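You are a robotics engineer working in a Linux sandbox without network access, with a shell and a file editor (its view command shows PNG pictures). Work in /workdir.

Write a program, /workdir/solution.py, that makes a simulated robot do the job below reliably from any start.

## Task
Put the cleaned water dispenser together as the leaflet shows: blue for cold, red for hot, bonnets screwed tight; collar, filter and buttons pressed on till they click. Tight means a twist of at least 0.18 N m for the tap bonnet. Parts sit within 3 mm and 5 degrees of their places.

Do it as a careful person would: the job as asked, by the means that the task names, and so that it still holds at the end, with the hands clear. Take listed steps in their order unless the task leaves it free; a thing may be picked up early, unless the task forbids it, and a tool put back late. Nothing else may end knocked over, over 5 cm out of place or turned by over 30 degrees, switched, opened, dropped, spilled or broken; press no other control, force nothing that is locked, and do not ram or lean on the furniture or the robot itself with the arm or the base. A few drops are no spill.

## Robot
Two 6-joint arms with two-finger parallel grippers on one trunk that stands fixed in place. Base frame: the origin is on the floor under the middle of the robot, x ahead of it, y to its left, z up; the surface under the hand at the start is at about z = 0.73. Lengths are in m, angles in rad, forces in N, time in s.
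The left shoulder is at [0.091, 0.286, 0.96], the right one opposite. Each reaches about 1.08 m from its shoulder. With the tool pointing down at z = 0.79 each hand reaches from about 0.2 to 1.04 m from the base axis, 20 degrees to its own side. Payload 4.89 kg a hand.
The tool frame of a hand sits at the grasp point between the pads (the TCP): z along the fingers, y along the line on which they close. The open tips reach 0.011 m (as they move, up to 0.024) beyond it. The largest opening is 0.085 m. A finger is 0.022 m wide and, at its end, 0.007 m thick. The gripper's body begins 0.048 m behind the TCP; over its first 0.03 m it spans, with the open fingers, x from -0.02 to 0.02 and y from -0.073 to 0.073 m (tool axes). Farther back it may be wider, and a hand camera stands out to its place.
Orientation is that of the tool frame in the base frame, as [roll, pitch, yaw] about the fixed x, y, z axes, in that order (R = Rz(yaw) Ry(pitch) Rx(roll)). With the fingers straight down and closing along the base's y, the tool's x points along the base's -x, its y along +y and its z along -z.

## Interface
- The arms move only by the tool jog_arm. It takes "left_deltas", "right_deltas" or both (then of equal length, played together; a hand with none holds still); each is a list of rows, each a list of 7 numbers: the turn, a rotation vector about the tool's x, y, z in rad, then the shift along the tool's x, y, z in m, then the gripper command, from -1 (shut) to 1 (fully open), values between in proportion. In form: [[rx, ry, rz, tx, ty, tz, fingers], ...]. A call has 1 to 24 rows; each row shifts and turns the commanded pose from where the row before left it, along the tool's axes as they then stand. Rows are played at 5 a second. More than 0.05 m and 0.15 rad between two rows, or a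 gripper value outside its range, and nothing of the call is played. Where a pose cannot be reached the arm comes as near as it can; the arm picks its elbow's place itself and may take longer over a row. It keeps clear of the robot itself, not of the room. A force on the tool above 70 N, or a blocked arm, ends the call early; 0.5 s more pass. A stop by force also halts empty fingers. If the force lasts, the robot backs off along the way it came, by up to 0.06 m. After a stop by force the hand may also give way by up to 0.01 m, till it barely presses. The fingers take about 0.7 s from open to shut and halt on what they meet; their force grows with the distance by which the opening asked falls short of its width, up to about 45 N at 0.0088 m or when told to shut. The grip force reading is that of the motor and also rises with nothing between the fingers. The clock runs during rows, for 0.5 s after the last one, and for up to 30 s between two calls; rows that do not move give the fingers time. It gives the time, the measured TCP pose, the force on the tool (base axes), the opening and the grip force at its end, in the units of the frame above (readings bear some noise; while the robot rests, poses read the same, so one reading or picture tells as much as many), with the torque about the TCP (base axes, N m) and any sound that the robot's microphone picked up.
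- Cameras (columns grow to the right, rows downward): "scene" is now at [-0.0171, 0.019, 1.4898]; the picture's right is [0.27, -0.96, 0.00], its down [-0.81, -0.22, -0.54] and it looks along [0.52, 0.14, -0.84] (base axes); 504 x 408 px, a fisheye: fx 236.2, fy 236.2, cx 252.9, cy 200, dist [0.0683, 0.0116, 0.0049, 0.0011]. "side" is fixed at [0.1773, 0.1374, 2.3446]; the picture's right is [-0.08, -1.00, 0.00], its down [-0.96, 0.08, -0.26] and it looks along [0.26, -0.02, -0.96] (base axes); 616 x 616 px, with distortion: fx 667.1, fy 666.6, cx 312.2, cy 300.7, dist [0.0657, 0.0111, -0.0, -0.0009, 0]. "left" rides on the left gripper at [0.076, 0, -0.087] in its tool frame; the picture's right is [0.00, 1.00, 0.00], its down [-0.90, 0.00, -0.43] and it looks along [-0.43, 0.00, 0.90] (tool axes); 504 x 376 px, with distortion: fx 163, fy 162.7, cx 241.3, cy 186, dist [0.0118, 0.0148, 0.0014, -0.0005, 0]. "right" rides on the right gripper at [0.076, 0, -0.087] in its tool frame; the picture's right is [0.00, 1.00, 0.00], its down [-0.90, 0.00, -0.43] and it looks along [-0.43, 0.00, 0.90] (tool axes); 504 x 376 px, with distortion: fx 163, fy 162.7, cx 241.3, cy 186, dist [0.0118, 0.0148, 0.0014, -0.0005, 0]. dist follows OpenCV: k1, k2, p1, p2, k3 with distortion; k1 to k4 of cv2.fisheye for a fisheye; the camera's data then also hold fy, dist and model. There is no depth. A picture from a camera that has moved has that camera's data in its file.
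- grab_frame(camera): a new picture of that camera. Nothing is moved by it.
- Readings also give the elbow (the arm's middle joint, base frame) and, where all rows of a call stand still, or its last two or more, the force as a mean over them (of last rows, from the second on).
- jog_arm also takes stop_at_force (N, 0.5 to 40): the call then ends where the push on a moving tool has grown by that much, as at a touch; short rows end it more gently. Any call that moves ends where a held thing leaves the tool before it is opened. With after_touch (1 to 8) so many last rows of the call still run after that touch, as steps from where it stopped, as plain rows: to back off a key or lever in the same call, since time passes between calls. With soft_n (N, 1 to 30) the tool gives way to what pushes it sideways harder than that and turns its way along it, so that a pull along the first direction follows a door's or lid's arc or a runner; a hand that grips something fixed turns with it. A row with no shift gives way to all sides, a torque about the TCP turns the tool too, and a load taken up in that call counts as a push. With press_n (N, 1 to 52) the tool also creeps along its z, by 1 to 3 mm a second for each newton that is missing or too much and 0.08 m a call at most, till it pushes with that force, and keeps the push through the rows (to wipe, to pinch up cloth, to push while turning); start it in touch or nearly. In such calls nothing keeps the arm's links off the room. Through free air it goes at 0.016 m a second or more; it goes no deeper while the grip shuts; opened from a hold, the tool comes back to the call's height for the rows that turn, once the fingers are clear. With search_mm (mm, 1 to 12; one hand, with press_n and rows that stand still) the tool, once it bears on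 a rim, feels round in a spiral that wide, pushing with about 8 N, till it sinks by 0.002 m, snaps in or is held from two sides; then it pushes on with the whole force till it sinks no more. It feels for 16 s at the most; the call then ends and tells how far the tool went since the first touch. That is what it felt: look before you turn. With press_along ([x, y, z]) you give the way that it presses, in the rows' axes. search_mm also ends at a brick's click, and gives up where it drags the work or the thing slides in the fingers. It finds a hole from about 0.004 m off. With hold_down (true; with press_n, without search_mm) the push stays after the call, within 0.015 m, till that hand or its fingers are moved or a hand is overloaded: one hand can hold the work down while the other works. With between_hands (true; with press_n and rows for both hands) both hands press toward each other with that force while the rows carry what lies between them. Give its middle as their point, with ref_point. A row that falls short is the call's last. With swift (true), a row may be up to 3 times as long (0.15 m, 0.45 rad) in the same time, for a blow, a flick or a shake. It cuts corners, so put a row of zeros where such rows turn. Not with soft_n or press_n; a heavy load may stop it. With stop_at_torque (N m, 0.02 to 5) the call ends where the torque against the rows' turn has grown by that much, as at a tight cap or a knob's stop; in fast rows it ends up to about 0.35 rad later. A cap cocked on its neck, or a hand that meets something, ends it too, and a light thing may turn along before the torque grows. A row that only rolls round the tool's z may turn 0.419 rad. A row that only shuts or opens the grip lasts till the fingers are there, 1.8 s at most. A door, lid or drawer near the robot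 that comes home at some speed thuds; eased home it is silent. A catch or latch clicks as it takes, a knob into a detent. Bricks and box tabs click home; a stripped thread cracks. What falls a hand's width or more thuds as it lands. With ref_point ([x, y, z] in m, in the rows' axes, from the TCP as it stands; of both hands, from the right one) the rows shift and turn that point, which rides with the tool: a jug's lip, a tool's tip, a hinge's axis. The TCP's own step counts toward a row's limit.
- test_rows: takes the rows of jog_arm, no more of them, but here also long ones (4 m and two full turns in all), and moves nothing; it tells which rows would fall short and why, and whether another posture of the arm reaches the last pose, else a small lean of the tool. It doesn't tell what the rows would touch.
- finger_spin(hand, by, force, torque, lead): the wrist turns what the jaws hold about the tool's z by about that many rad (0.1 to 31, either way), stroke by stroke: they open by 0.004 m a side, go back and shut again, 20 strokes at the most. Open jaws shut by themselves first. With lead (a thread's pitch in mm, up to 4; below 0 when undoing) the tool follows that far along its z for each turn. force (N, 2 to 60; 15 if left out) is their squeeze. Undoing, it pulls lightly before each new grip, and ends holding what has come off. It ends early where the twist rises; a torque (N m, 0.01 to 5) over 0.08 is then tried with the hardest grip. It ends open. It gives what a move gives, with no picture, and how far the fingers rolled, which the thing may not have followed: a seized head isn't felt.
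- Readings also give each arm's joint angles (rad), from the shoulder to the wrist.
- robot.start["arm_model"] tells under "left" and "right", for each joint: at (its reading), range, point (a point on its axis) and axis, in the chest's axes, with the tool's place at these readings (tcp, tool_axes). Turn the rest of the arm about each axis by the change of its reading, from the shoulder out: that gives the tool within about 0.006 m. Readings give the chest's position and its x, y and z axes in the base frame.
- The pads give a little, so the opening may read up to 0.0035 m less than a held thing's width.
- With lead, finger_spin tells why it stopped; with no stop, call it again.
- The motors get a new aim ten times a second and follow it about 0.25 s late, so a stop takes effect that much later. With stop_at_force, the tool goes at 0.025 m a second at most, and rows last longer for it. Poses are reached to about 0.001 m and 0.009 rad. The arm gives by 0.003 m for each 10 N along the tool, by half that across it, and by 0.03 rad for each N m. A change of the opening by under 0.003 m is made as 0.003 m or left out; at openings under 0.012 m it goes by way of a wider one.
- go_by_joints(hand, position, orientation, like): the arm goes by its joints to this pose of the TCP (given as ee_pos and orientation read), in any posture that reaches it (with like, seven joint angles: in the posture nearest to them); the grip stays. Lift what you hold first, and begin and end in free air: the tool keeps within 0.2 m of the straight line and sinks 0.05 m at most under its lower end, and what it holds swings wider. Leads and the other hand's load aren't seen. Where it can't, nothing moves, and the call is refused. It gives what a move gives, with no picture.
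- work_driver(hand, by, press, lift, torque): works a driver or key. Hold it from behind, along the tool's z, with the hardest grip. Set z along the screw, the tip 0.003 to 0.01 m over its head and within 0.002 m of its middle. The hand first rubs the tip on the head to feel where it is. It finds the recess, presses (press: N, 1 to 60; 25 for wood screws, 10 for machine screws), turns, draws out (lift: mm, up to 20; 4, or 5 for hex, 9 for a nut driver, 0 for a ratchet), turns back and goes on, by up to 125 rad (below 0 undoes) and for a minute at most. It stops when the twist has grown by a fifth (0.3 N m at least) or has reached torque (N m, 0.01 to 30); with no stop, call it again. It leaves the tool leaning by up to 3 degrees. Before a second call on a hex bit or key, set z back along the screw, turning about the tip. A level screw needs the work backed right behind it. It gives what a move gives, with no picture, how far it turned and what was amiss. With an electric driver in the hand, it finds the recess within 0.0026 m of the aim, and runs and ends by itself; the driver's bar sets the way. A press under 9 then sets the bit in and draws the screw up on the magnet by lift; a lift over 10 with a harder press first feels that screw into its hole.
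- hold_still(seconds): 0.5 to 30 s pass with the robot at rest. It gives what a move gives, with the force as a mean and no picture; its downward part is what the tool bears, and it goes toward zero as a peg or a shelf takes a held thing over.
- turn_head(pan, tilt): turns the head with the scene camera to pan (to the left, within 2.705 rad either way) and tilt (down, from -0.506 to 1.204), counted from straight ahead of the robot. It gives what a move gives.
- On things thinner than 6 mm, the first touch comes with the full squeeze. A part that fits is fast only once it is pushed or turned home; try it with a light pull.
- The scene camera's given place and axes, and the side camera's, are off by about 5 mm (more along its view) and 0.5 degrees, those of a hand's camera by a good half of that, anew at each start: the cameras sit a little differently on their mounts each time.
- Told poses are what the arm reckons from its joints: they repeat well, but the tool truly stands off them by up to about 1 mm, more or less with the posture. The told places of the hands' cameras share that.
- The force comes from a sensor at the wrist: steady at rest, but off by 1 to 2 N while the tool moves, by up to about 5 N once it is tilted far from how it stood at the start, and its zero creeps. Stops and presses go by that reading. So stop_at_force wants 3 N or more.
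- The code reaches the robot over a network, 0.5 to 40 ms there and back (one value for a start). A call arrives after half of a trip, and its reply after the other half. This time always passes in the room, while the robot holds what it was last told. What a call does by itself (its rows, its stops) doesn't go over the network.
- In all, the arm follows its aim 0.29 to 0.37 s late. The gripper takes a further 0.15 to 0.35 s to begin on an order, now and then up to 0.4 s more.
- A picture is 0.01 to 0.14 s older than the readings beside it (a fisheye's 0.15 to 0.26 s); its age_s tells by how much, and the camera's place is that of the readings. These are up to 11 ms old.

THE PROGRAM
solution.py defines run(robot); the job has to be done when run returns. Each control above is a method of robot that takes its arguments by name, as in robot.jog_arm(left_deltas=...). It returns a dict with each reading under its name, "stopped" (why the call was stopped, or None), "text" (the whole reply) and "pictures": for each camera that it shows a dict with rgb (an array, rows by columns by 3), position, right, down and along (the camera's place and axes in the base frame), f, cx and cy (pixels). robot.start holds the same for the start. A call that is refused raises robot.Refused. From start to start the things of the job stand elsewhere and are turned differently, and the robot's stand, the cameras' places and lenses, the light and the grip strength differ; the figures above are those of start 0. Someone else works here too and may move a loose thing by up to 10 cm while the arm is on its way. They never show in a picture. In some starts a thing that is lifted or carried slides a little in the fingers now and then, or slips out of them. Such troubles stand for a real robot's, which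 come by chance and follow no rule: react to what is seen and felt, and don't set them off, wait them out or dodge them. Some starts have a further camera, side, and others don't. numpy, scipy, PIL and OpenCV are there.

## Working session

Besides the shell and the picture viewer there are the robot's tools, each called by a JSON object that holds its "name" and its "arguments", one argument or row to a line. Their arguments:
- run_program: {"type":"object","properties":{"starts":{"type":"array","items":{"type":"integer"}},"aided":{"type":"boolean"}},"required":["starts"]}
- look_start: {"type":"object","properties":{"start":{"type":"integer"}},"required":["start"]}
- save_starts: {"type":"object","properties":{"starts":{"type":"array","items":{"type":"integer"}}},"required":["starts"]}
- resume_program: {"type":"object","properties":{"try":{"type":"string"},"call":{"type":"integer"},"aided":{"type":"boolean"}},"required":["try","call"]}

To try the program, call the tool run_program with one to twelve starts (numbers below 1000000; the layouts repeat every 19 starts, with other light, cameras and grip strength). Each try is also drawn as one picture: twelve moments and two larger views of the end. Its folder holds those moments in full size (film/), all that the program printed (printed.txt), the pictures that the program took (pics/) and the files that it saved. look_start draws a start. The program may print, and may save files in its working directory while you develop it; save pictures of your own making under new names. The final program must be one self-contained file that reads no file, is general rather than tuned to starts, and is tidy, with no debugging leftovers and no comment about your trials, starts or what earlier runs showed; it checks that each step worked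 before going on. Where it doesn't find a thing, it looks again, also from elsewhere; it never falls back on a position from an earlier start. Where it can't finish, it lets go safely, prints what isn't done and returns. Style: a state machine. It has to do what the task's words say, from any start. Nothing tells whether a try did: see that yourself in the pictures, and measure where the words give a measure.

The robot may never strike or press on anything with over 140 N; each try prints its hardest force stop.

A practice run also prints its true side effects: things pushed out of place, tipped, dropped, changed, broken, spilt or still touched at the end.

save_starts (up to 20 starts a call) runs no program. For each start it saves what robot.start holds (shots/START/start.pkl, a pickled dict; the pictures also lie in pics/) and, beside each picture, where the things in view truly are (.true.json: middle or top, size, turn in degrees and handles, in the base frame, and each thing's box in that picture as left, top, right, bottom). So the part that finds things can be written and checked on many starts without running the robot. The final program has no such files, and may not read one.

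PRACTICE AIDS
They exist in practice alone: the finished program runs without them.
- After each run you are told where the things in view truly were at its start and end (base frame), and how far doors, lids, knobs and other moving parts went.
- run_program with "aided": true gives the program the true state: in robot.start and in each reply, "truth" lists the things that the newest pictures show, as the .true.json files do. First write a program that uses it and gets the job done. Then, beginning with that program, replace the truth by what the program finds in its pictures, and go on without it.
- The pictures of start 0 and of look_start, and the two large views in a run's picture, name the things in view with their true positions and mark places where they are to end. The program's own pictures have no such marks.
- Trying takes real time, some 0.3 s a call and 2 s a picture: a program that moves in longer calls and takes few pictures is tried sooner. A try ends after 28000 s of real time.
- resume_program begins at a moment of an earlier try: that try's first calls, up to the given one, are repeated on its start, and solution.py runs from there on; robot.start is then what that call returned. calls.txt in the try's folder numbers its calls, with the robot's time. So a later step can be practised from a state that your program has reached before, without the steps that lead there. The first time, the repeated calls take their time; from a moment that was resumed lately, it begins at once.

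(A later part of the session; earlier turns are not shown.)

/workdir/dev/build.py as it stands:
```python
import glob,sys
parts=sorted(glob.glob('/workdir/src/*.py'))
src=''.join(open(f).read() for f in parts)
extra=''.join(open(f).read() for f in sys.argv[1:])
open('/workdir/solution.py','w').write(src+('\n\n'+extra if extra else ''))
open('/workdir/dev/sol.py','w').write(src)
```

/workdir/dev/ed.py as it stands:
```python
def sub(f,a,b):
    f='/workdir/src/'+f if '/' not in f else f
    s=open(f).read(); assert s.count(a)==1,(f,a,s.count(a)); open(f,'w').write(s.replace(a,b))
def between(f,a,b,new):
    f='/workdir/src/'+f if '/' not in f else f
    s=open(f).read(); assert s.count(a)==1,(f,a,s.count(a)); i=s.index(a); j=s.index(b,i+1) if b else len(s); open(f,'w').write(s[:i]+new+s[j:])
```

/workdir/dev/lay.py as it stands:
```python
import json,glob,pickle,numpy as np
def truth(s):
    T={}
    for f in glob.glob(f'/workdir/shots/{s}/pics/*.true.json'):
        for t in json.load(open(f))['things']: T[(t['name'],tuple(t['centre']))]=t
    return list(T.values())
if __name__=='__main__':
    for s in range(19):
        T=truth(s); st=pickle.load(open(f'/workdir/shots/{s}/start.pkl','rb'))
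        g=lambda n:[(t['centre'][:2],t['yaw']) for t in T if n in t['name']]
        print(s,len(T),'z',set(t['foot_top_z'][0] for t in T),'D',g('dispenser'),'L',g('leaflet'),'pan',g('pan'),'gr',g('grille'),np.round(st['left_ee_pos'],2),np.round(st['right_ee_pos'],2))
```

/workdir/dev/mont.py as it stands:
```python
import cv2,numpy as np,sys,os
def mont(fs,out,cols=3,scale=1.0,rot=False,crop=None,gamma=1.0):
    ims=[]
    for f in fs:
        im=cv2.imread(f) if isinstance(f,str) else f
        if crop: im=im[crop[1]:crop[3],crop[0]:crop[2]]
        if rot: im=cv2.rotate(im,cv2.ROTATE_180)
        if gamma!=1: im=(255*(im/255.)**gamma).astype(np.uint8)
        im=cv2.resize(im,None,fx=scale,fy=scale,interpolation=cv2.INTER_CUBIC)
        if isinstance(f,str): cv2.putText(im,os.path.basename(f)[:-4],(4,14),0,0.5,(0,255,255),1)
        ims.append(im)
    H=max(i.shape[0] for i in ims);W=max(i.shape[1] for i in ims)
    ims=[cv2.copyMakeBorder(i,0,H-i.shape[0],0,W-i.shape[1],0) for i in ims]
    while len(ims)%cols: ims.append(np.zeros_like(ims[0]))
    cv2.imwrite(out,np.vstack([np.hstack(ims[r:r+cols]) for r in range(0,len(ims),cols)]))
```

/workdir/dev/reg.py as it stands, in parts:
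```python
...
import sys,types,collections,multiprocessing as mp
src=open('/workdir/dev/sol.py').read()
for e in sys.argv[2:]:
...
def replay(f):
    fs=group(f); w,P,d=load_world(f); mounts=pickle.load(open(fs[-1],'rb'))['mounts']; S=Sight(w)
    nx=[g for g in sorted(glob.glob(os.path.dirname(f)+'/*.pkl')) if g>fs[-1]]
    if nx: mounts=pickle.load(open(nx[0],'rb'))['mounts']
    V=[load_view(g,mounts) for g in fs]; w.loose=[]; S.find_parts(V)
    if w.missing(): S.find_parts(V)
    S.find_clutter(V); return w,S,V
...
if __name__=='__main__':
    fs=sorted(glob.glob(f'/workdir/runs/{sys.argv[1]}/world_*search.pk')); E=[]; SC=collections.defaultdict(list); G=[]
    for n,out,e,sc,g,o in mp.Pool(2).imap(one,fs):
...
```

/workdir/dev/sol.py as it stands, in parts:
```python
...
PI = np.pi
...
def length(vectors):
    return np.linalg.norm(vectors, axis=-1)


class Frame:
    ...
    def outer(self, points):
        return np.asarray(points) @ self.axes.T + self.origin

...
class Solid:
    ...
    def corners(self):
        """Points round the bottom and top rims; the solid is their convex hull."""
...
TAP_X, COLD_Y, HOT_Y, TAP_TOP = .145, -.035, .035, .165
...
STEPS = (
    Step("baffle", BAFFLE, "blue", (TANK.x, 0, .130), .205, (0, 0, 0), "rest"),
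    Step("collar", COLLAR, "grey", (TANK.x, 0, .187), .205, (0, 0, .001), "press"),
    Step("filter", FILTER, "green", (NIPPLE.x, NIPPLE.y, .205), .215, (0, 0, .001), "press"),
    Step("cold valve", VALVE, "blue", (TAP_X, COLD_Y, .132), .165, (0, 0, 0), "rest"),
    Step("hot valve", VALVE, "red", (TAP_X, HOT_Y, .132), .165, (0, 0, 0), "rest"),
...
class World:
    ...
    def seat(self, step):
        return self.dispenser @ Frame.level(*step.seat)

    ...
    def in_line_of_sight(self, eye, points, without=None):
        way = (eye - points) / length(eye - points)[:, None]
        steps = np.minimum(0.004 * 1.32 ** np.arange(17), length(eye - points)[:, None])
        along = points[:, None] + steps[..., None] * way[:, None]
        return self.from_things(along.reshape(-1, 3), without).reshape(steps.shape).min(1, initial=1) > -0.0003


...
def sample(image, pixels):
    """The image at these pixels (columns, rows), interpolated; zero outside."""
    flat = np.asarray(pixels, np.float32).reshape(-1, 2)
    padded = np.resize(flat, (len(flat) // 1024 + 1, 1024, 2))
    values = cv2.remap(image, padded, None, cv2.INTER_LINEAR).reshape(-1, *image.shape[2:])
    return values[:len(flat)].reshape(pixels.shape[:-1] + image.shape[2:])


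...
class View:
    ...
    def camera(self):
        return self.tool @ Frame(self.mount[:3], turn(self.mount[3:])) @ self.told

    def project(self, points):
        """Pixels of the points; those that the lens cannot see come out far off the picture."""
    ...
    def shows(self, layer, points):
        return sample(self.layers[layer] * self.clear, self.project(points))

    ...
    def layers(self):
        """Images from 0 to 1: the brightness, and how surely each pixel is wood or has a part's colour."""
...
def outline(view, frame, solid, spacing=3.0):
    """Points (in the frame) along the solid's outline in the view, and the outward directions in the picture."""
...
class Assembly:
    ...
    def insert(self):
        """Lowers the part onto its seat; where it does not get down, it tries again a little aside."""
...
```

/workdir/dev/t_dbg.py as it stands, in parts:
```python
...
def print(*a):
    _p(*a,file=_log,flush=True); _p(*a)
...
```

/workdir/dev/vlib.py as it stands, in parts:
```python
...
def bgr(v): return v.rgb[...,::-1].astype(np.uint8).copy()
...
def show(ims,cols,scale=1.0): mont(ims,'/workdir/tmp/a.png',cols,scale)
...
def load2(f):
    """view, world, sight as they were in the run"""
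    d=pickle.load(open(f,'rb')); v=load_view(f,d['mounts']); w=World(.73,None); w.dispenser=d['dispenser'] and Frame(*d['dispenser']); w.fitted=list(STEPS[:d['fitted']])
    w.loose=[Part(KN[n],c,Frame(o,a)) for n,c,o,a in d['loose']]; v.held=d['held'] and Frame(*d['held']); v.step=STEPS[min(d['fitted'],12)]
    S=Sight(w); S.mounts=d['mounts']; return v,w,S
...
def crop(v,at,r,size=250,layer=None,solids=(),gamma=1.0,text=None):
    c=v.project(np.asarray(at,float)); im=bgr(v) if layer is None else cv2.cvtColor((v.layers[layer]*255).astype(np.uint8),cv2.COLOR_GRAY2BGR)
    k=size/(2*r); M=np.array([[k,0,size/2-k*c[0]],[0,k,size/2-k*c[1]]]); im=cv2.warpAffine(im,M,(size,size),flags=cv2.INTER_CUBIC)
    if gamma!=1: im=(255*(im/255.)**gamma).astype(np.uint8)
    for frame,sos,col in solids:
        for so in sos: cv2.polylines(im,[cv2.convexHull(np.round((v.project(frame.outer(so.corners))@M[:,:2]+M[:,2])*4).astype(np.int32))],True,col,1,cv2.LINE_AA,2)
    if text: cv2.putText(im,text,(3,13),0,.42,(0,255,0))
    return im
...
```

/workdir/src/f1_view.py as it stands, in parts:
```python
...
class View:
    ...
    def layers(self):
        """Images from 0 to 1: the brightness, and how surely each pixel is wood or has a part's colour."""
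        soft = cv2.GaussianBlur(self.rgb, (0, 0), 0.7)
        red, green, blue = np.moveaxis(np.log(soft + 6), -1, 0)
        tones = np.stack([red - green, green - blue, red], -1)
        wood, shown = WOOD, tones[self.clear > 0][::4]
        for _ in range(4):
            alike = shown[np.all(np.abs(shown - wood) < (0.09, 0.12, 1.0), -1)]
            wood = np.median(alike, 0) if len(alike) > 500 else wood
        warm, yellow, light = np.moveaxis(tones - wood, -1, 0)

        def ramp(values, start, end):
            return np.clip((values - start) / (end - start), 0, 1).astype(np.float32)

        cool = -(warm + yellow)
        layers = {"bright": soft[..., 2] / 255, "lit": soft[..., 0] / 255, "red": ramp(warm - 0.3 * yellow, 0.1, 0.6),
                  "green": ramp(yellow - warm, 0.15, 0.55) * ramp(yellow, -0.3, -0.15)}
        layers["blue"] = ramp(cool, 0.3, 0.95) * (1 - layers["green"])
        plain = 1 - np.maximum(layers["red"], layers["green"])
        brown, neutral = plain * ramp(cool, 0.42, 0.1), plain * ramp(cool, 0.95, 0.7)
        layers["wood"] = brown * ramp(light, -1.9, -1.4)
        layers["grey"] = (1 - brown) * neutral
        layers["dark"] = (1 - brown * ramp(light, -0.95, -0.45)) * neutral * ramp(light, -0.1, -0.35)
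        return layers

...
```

```bash
cd /workdir/dev; export OMP_NUM_THREADS=1 OPENBLAS_NUM_THREADS=1; tail -1 ../tmp/o2.txt | cut -c230-; cat > /workdir/tmp/c1.py <<'E'
import sys; sys.path.insert(0,'/workdir/dev'); sys.argv=sys.argv[:1]
from reg import *
ims=[]
for f in ['025_start122/world_213_search.pk','025_start122/world_305_search.pk','025_start122/world_197_search.pk','025_start147/world_031_search.pk']:
    w,S,V=replay('/workdir/runs/'+f)
    h=(w.clutter.field<0).sum(2); im=cv2.applyColorMap(np.clip(h*9,0,255).astype(np.uint8),cv2.COLORMAP_JET); im[w.clutter.tabletop==0]//=2
    im=cv2.resize(im[::-1,::-1],None,fx=2.6,fy=2.6,interpolation=cv2.INTER_NEAREST); ims.append(cv2.resize(im,(504,376)))
    for v in V[2],V[8]:
        ims.append(outline(bgr(v),v.layers['wood']>.7,(0,255,0)))
show(ims,3,.8)
E
python /workdir/tmp/c1.py
```

```text
bonnet': ((0.55), (0.76)), 'val
```

View /workdir/tmp/a.png

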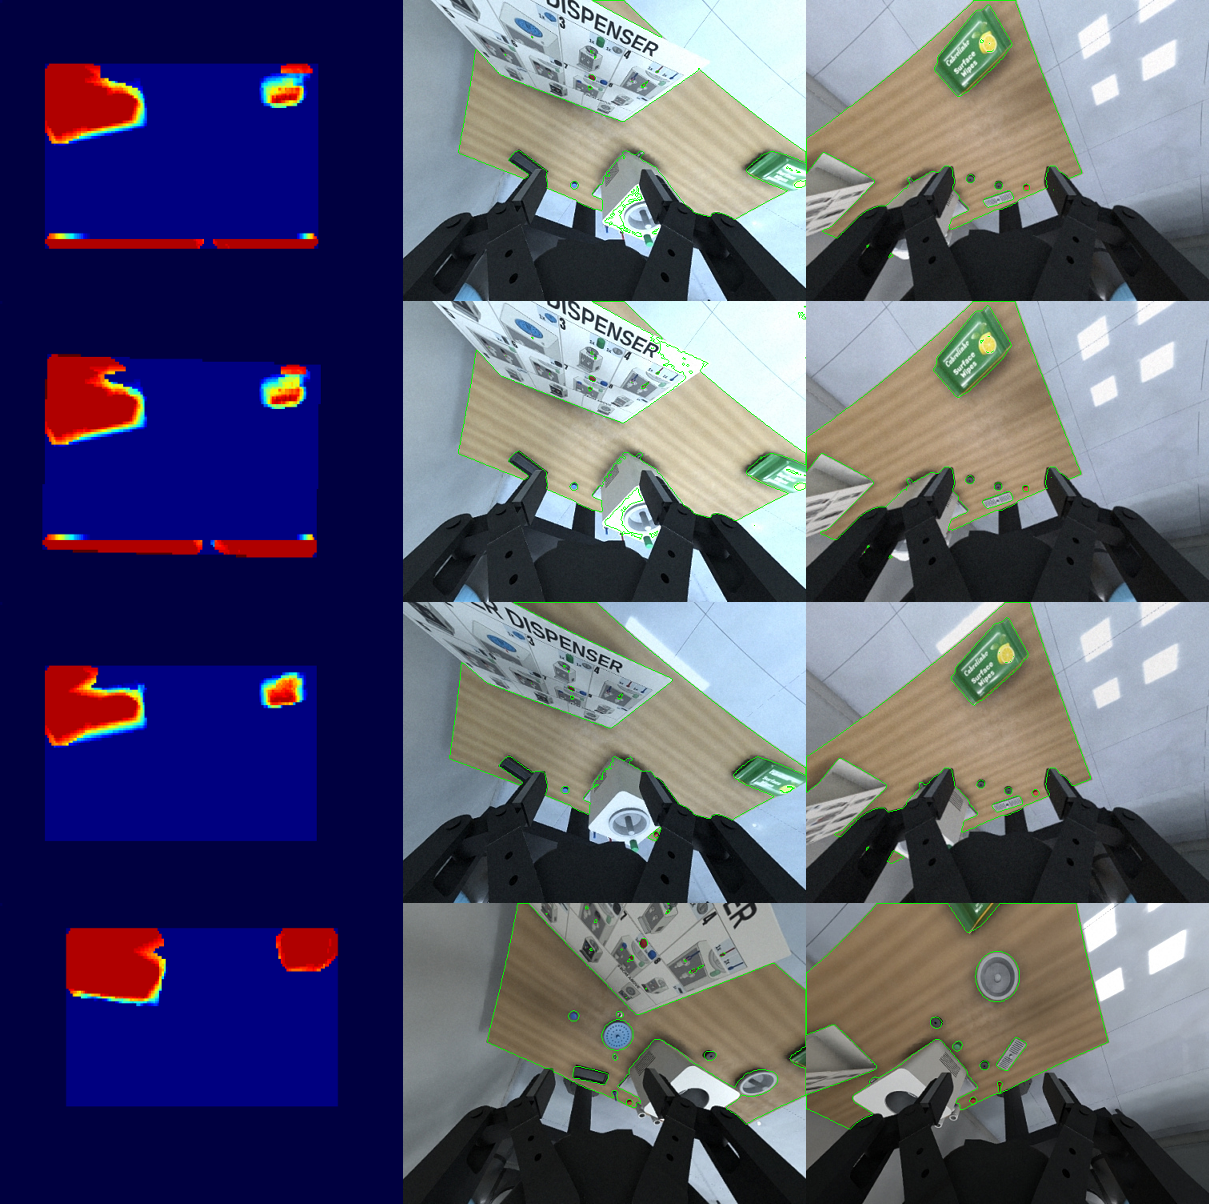

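```bash
cd /workdir/dev; export OMP_NUM_THREADS=1 OPENBLAS_NUM_THREADS=1; cat > /workdir/tmp/e2.py <<'E'
import sys; sys.path.insert(0,'/workdir/dev')
from ed import *
sub('f1_view.py','brown, neutral = plain * ramp(cool, 0.42, 0.1), plain * ramp(cool, 0.95, 0.7)',
 'brown = plain * ramp(cool, 0.42, 0.1) * ramp(layers["bright"], 0.96, 0.88)\n        neutral = plain * ramp(cool, 0.95, 0.7)')
E
python /workdir/tmp/e2.py; python build.py; python /workdir/tmp/c1.py; cp ../tmp/a.png ../tmp/b.png; cat > /workdir/tmp/c2.py <<'E'
import sys; sys.path.insert(0,'/workdir/dev')
from vlib import *
ims=[]
for d in sorted(glob.glob('/workdir/shots/*')):
    f=glob.glob(d+'/pics/*scene.png')
    if f: ims.append(cv2.resize(cv2.imread(f[0])[20:300,60:450],(240,172)))
show(ims,6)
E
python /workdir/tmp/c2.py
```

```text
(no output)
```

View /workdir/tmp/b.png

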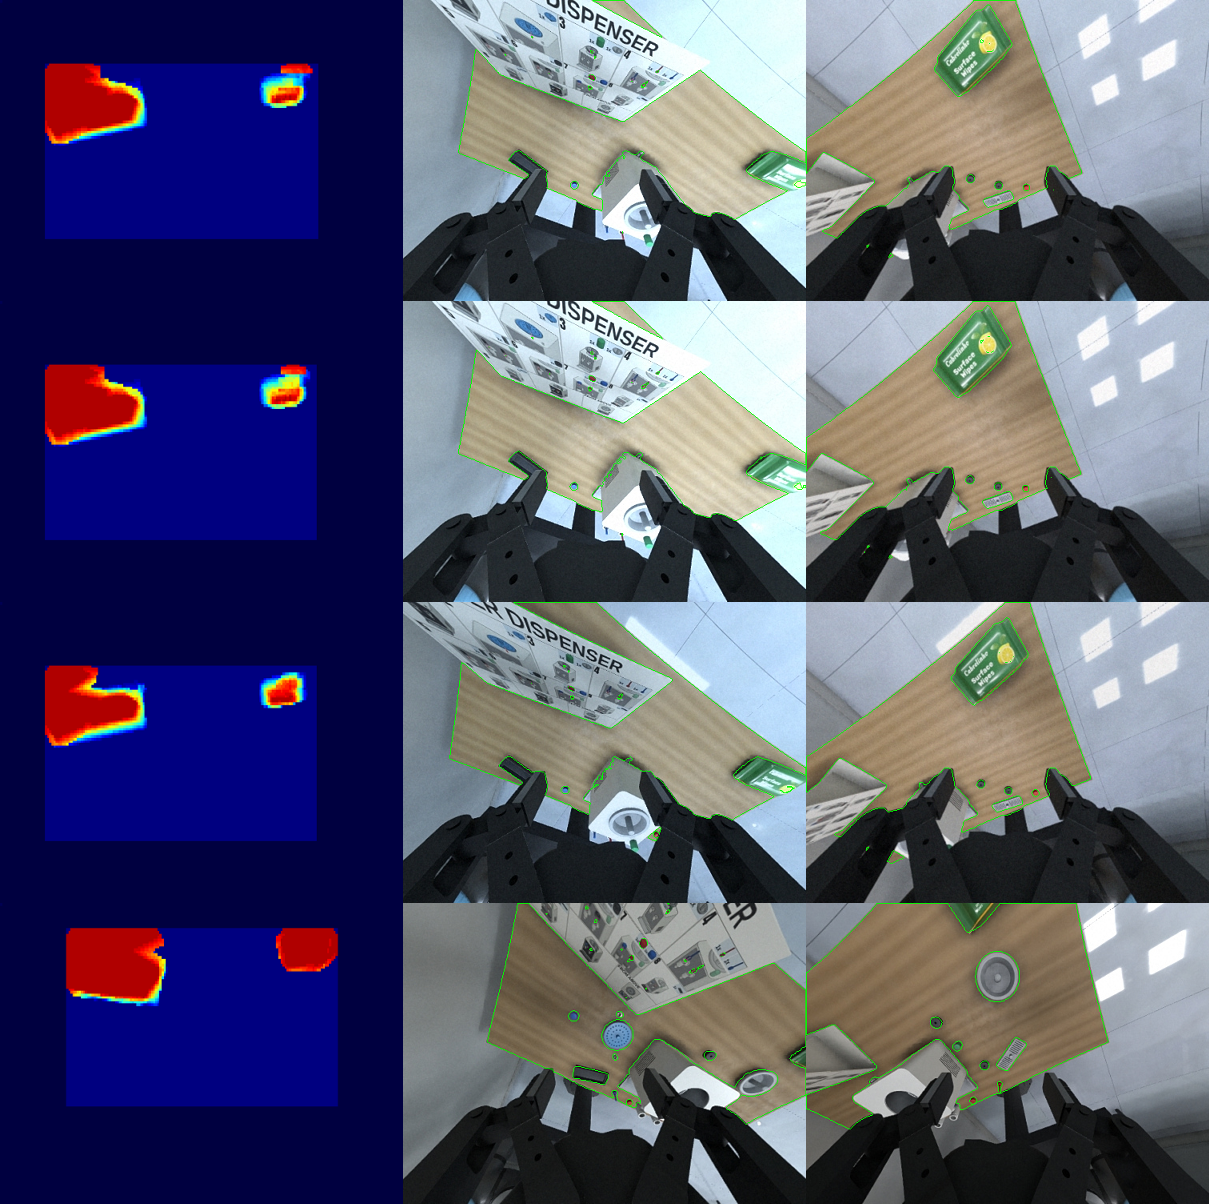

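View /workdir/tmp/a.png

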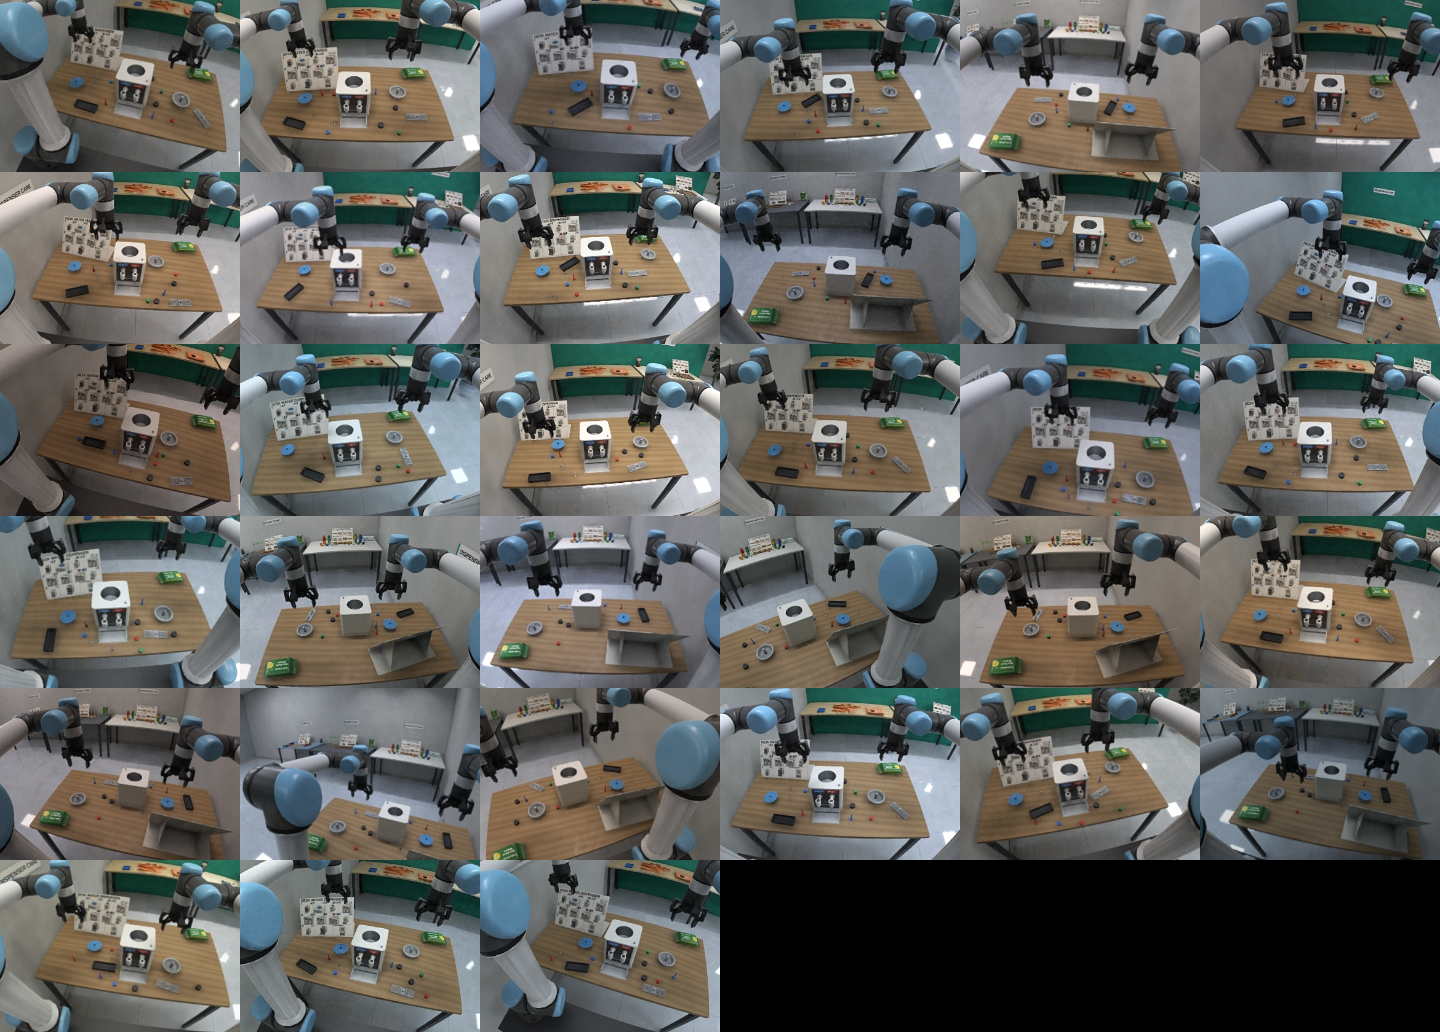

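```bash
cd /workdir/dev; export OMP_NUM_THREADS=1 OPENBLAS_NUM_THREADS=1; cat > /workdir/tmp/s1.py <<'E'
import sys; sys.path.insert(0,'/workdir/dev')
from vlib import *
import collections
R=collections.defaultdict(list); ims=[]
for f in sorted(glob.glob('/workdir/runs/025_*/*_check_*.pkl')):
    v,w,S=load2(f); n=len(w.fitted)
    if n>10 or n==0: continue
    for k,tag in ((n,'pos'),(n+1,'neg'),(n+2,'neg')):
        if k>10 or (tag=='neg' and k in(2,) and False): continue
        step=STEPS[k]; seat=w.seat(step); w.fitted=list(STEPS[:n+(k>n)])
        points = np.vstack([seat.outer((solid.corners[32::2] + (0, 0, solid.z1) * np.array(0.4)) / 1.4) for solid in step.kind.solids])
        points = points[w.in_line_of_sight(v.camera.origin, points) & (sample(v.clear, v.project(points)) > 0.99)]
        if len(points)>=4: R[step.kind.name,tag].append(round(float(np.quantile(v.shows(step.colour, points), 0.8)),2))
    if n in(4,5,6,7) and f[18:26] in('start114','start134','start143','start123','start135'):
        at=w.dispenser.outer((TAP_X,0,.175)); r=length(v.project(at)-v.project(at+v.camera.axes[:,0]*.065))
        ims.append(crop(v,at,r,300,text=f[18:40]))
for k in sorted(R): print(k,sorted(R[k]))
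show(ims[:20],4)
E
python /workdir/tmp/s1.py
```

```text
('bonnet', 'neg') [0.0, 0.0, 0.0, 0.0, 0.0, 0.0, 0.0, 0.0, 0.13, 0.16, 0.54, 0.73, 0.93, 0.96, 0.97, 0.98, 0.99, 1.0, 1.0, 1.0, 1.0, 1.0, 1.0, 1.0, 1.0, 1.0, 1.0, 1.0, 1.0, 1.0, 1.0, 1.0, 1.0, 1.0, 1.0, 1.0, 1.0, 1.0, 1.0, 1.0, 1.0, 1.0, 1.0, 1.0]
('bonnet', 'pos') [0.86, 0.99, 1.0, 1.0, 1.0, 1.0, 1.0, 1.0, 1.0, 1.0, 1.0, 1.0, 1.0, 1.0, 1.0, 1.0, 1.0, 1.0]
('button', 'neg') [0.0, 0.0, 0.0, 0.0, 0.0, 0.0, 0.0, 0.0, 0.0, 0.26, 0.3, 0.31, 0.31, 0.32, 0.32, 0.33, 0.33, 0.34, 0.34, 0.35, 0.36, 0.37, 0.4, 0.42, 0.55, 0.65, 0.66, 0.7, 0.81, 0.88, 1.0, 1.0, 1.0]
('button', 'pos') [0.88, 1.0, 1.0, 1.0, 1.0, 1.0, 1.0, 1.0, 1.0, 1.0, 1.0, 1.0, 1.0, 1.0, 1.0, 1.0]
('collar', 'pos') [1.0, 1.0, 1.0, 1.0, 1.0, 1.0, 1.0, 1.0, 1.0, 1.0, 1.0, 1.0]
('filter', 'neg') [0.0, 0.0, 0.0, 0.0, 0.0, 0.0, 0.0, 0.0, 0.0, 0.0, 0.0, 0.0]
('filter', 'pos') [1.0, 1.0, 1.0, 1.0, 1.0, 1.0, 1.0, 1.0, 1.0, 1.0, 1.0, 1.0]
('spring', 'neg') [0.0, 0.0, 0.0, 0.03, 0.09, 0.09, 0.11, 0.12, 0.17, 0.18, 0.21, 0.22, 0.23, 0.23, 0.23, 0.24, 0.24, 0.24, 0.24, 0.24, 0.25, 0.25, 0.26, 0.26, 0.26, 0.28, 0.3, 0.3, 0.31, 0.31, 0.31, 0.31, 0.33, 0.34, 0.35, 0.36, 0.39, 0.4, 0.43, 0.44, 0.44, 0.46, 0.48, 0.49, 0.5, 0.52, 0.87]
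('spring', 'pos') [0.24, 0.28, 0.31, 0.47, 0.48, 0.54, 0.55, 0.58, 0.61, 0.62, 0.63, 0.63, 0.63, 0.64, 0.73, 0.79, 0.82, 0.91, 0.94, 0.95, 0.95, 0.99, 0.99, 1.0]
('valve', 'neg') [0.0, 0.0, 0.0, 0.0, 0.0, 0.0, 0.0, 0.0, 0.0, 0.0, 0.0, 0.0, 0.0, 0.0, 0.0, 0.0, 0.0, 0.0, 0.0, 0.0, 0.0, 0.0, 0.0, 0.0, 0.0, 0.0, 0.0, 0.0, 0.0, 0.0, 0.01, 0.02, 0.03, 0.03, 0.05, 0.08, 0.1, 0.12, 0.19, 0.2, 0.21, 0.21, 0.22, 0.23, 0.24, 0.24, 0.24, 0.3]
('valve', 'pos') [0.93, 0.96, 0.98, 0.99, 0.99, 1.0, 1.0, 1.0, 1.0, 1.0, 1.0, 1.0, 1.0, 1.0, 1.0, 1.0, 1.0, 1.0, 1.0, 1.0, 1.0, 1.0, 1.0, 1.0]
```

View /workdir/tmp/a.png

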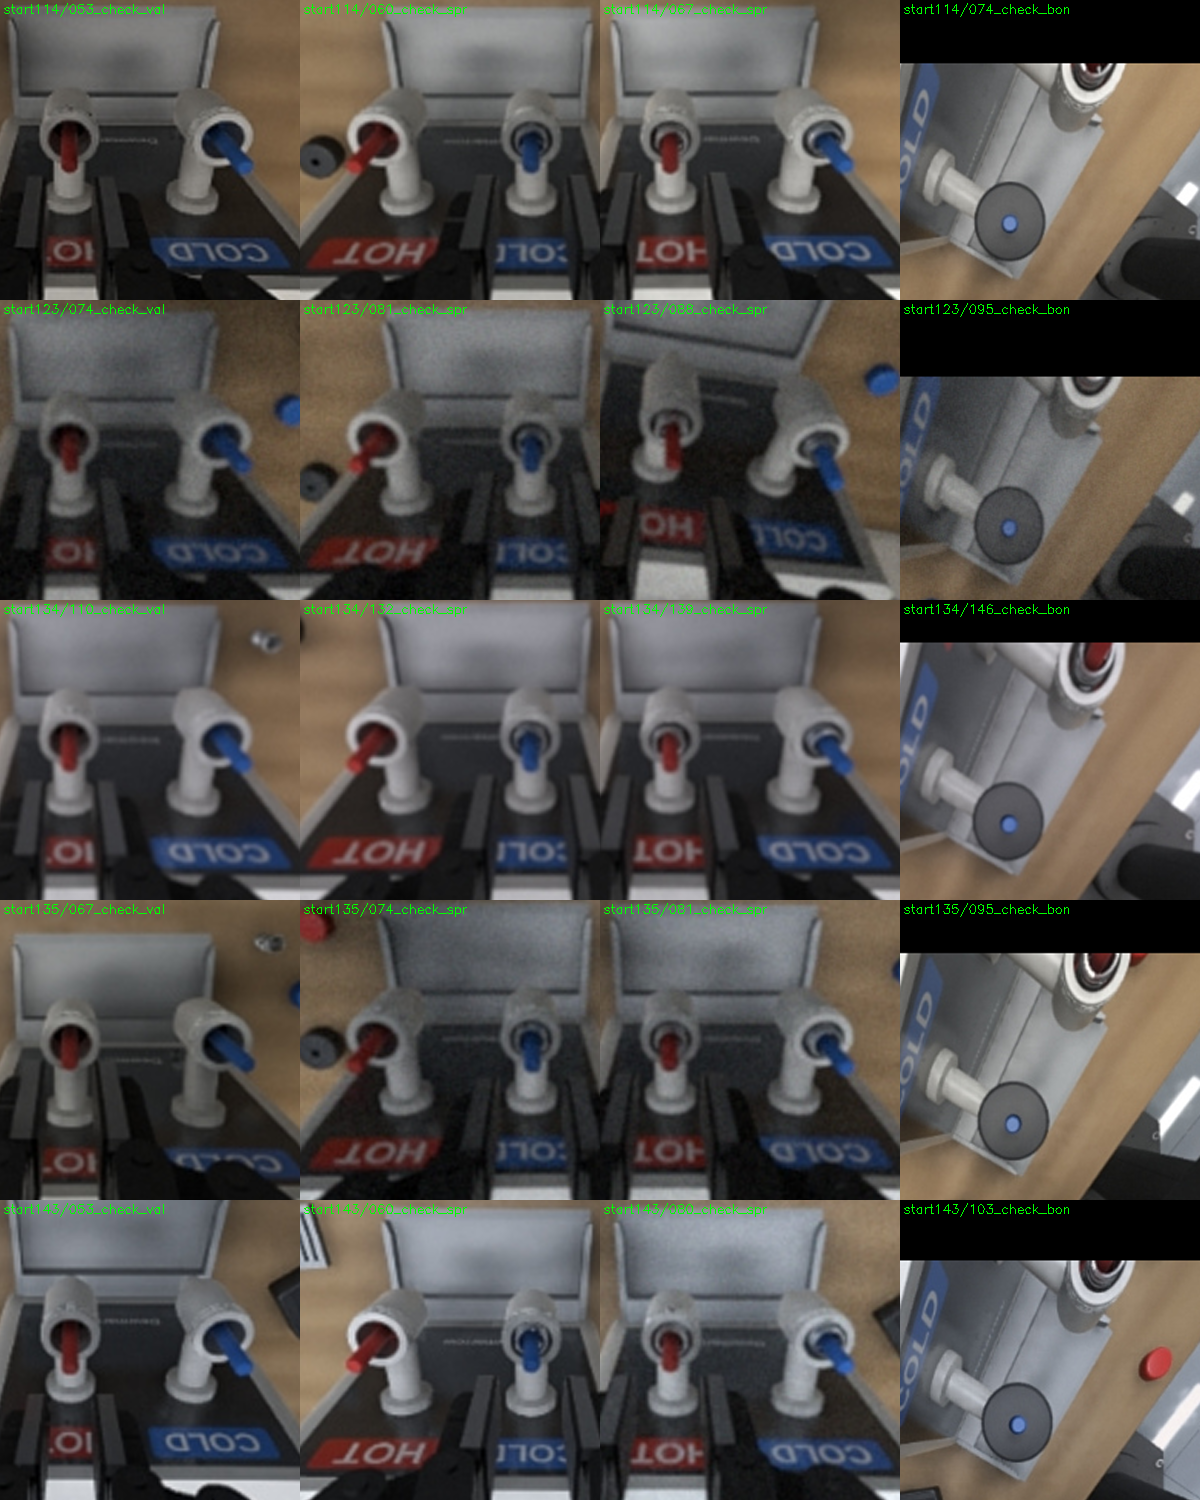

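```bash
cd /workdir/dev; export OMP_NUM_THREADS=1 OPENBLAS_NUM_THREADS=1; cat > /workdir/tmp/s2.py <<'E'
import sys; sys.path.insert(0,'/workdir/dev')
from vlib import *
import collections
R=collections.defaultdict(list)
a=np.arange(24)*PI/12; C=np.c_[np.cos(a),np.sin(a),0*a]
for f in sorted(glob.glob('/workdir/runs/025_*/*_check_*.pkl')):
    v,w,S=load2(f); n=len(w.fitted)
    if n not in(3,4,5,6): continue
    for k in (5,6):
        if n==3 and k==6: continue
        tag='pos' if n>=k else 'neg'; own=(n in(k,k-2))
        top=w.dispenser.outer((TAP_X,STEPS[k].seat[1],TAP_TOP))
        pale=v.rgb.min(-1)
        rim=np.median(sample(pale,v.project(top+C*.0115)))
        way=(top-v.camera.origin)*(1,1,0); far=C@way>0.0*length(way)
        for name,pts in dict(r5=top+C*.0055,r65=top+C*.0065,far=top+C[far]*.0065,disc=np.vstack([top+C*r for r in(.005,.006,.007)])).items():
            x=sample(pale,v.project(pts))
            R[name,'mean',own,tag].append(round(float(x.mean()/rim),2))
            R[name,'q75',own,tag].append(round(float(np.quantile(x,.75)/rim),2))
for k in sorted(R): x=sorted(R[k]); print(k,len(x),x[:4],np.median(x),x[-4:])
E
python /workdir/tmp/s2.py
```

```text
('disc', 'mean', False, 'neg') 25 [0.14, 0.15, 0.16, 0.16] 0.18 [0.2, 0.21, 0.99, inf]
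('disc', 'mean', False, 'pos') 11 [0.37, 0.4, 0.4, 0.41] 0.43 [0.46, 0.47, 0.47, 0.53]
('disc', 'mean', True, 'neg') 24 [0.15, 0.16, 0.16, 0.17] 0.185 [0.24, 0.24, 0.24, 1.15]
('disc', 'mean', True, 'pos') 24 [0.46, 0.47, 0.48, 0.48] 0.535 [0.58, 0.59, 0.62, 0.62]
('disc', 'q75', False, 'neg') 25 [0.16, 0.17, 0.18, 0.19] 0.22 [0.24, 0.25, 1.03, inf]
('disc', 'q75', False, 'pos') 11 [0.45, 0.52, 0.53, 0.54] 0.55 [0.56, 0.61, 0.64, 0.64]
('disc', 'q75', True, 'neg') 24 [0.2, 0.22, 0.23, 0.23] 0.265 [0.3, 0.3, 0.34, 1.61]
('disc', 'q75', True, 'pos') 24 [0.58, 0.6, 0.62, 0.64] 0.69 [0.76, 0.8, 0.81, 0.86]
('far', 'mean', False, 'neg') 25 [0.16, 0.17, 0.18, 0.19] nan [nan, 0.23, 0.24, 0.25]
('far', 'mean', False, 'pos') 11 [0.24, 0.31, 0.32, 0.32] 0.35 [0.38, 0.43, 0.43, 0.44]
('far', 'mean', True, 'neg') 24 [0.2, 0.21, 0.23, 0.23] 0.27 [0.31, 0.31, 0.35, 1.39]
('far', 'mean', True, 'pos') 24 [0.3, 0.31, 0.32, 0.37] 0.455 [0.54, 0.6, 0.6, 0.81]
('far', 'q75', False, 'neg') 25 [0.17, 0.18, 0.19, 0.21] nan [nan, 0.25, 0.26, 0.26]
('far', 'q75', False, 'pos') 11 [0.29, 0.41, 0.41, 0.44] 0.46 [0.5, 0.5, 0.54, 0.63]
('far', 'q75', True, 'neg') 24 [0.25, 0.26, 0.26, 0.28] 0.31 [0.35, 0.4, 0.46, 2.23]
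('far', 'q75', True, 'pos') 24 [0.34, 0.35, 0.41, 0.41] 0.575 [0.71, 0.72, 0.9, 0.91]
('r5', 'mean', False, 'neg') 25 [0.14, 0.15, 0.15, 0.16] 0.18 [0.2, 0.21, 1.0, inf]
('r5', 'mean', False, 'pos') 11 [0.38, 0.4, 0.4, 0.43] 0.46 [0.47, 0.48, 0.48, 0.55]
('r5', 'mean', True, 'neg') 24 [0.15, 0.16, 0.16, 0.17] 0.185 [0.23, 0.24, 0.24, 1.16]
('r5', 'mean', True, 'pos') 24 [0.33, 0.38, 0.45, 0.45] 0.525 [0.63, 0.64, 0.64, 0.65]
('r5', 'q75', False, 'neg') 25 [0.15, 0.17, 0.17, 0.18] 0.21 [0.23, 0.24, 1.05, inf]
('r5', 'q75', False, 'pos') 11 [0.51, 0.54, 0.55, 0.56] 0.57 [0.63, 0.63, 0.68, 0.68]
('r5', 'q75', True, 'neg') 24 [0.22, 0.22, 0.23, 0.23] 0.26 [0.3, 0.3, 0.31, 1.58]
('r5', 'q75', True, 'pos') 24 [0.48, 0.5, 0.56, 0.58] 0.685 [0.85, 0.87, 0.9, 0.97]
('r65', 'mean', False, 'neg') 25 [0.14, 0.15, 0.16, 0.16] 0.18 [0.2, 0.21, 0.99, inf]
('r65', 'mean', False, 'pos') 11 [0.37, 0.4, 0.4, 0.41] 0.42 [0.47, 0.47, 0.5, 0.54]
('r65', 'mean', True, 'neg') 24 [0.15, 0.15, 0.16, 0.16] 0.18 [0.23, 0.24, 0.24, 1.18]
('r65', 'mean', True, 'pos') 24 [0.43, 0.51, 0.51, 0.53] 0.58 [0.64, 0.65, 0.67, 0.82]
('r65', 'q75', False, 'neg') 25 [0.16, 0.17, 0.18, 0.18] 0.22 [0.24, 0.25, 1.04, inf]
('r65', 'q75', False, 'pos') 11 [0.47, 0.47, 0.48, 0.51] 0.54 [0.57, 0.57, 0.61, 0.63]
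('r65', 'q75', True, 'neg') 24 [0.19, 0.21, 0.21, 0.23] 0.265 [0.29, 0.3, 0.31, 1.57]
('r65', 'q75', True, 'pos') 24 [0.58, 0.62, 0.63, 0.66] 0.75 [0.81, 0.81, 0.81, 0.95]/workdir/tmp/s2.py:18: RuntimeWarning: divide by zero encountered in scalar divide
  R[name,'mean',own,tag].append(round(float(x.mean()/rim),2))
/workdir/tmp/s2.py:19: RuntimeWarning: divide by zero encountered in scalar divide
  R[name,'q75',own,tag].append(round(float(np.quantile(x,.75)/rim),2))
/workdir/tmp/s2.py:18: RuntimeWarning: invalid value encountered in scalar divide
  R[name,'mean',own,tag].append(round(float(x.mean()/rim),2))
/workdir/tmp/s2.py:19: RuntimeWarning: invalid value encountered in scalar divide
  R[name,'q75',own,tag].append(round(float(np.quantile(x,.75)/rim),2))
```

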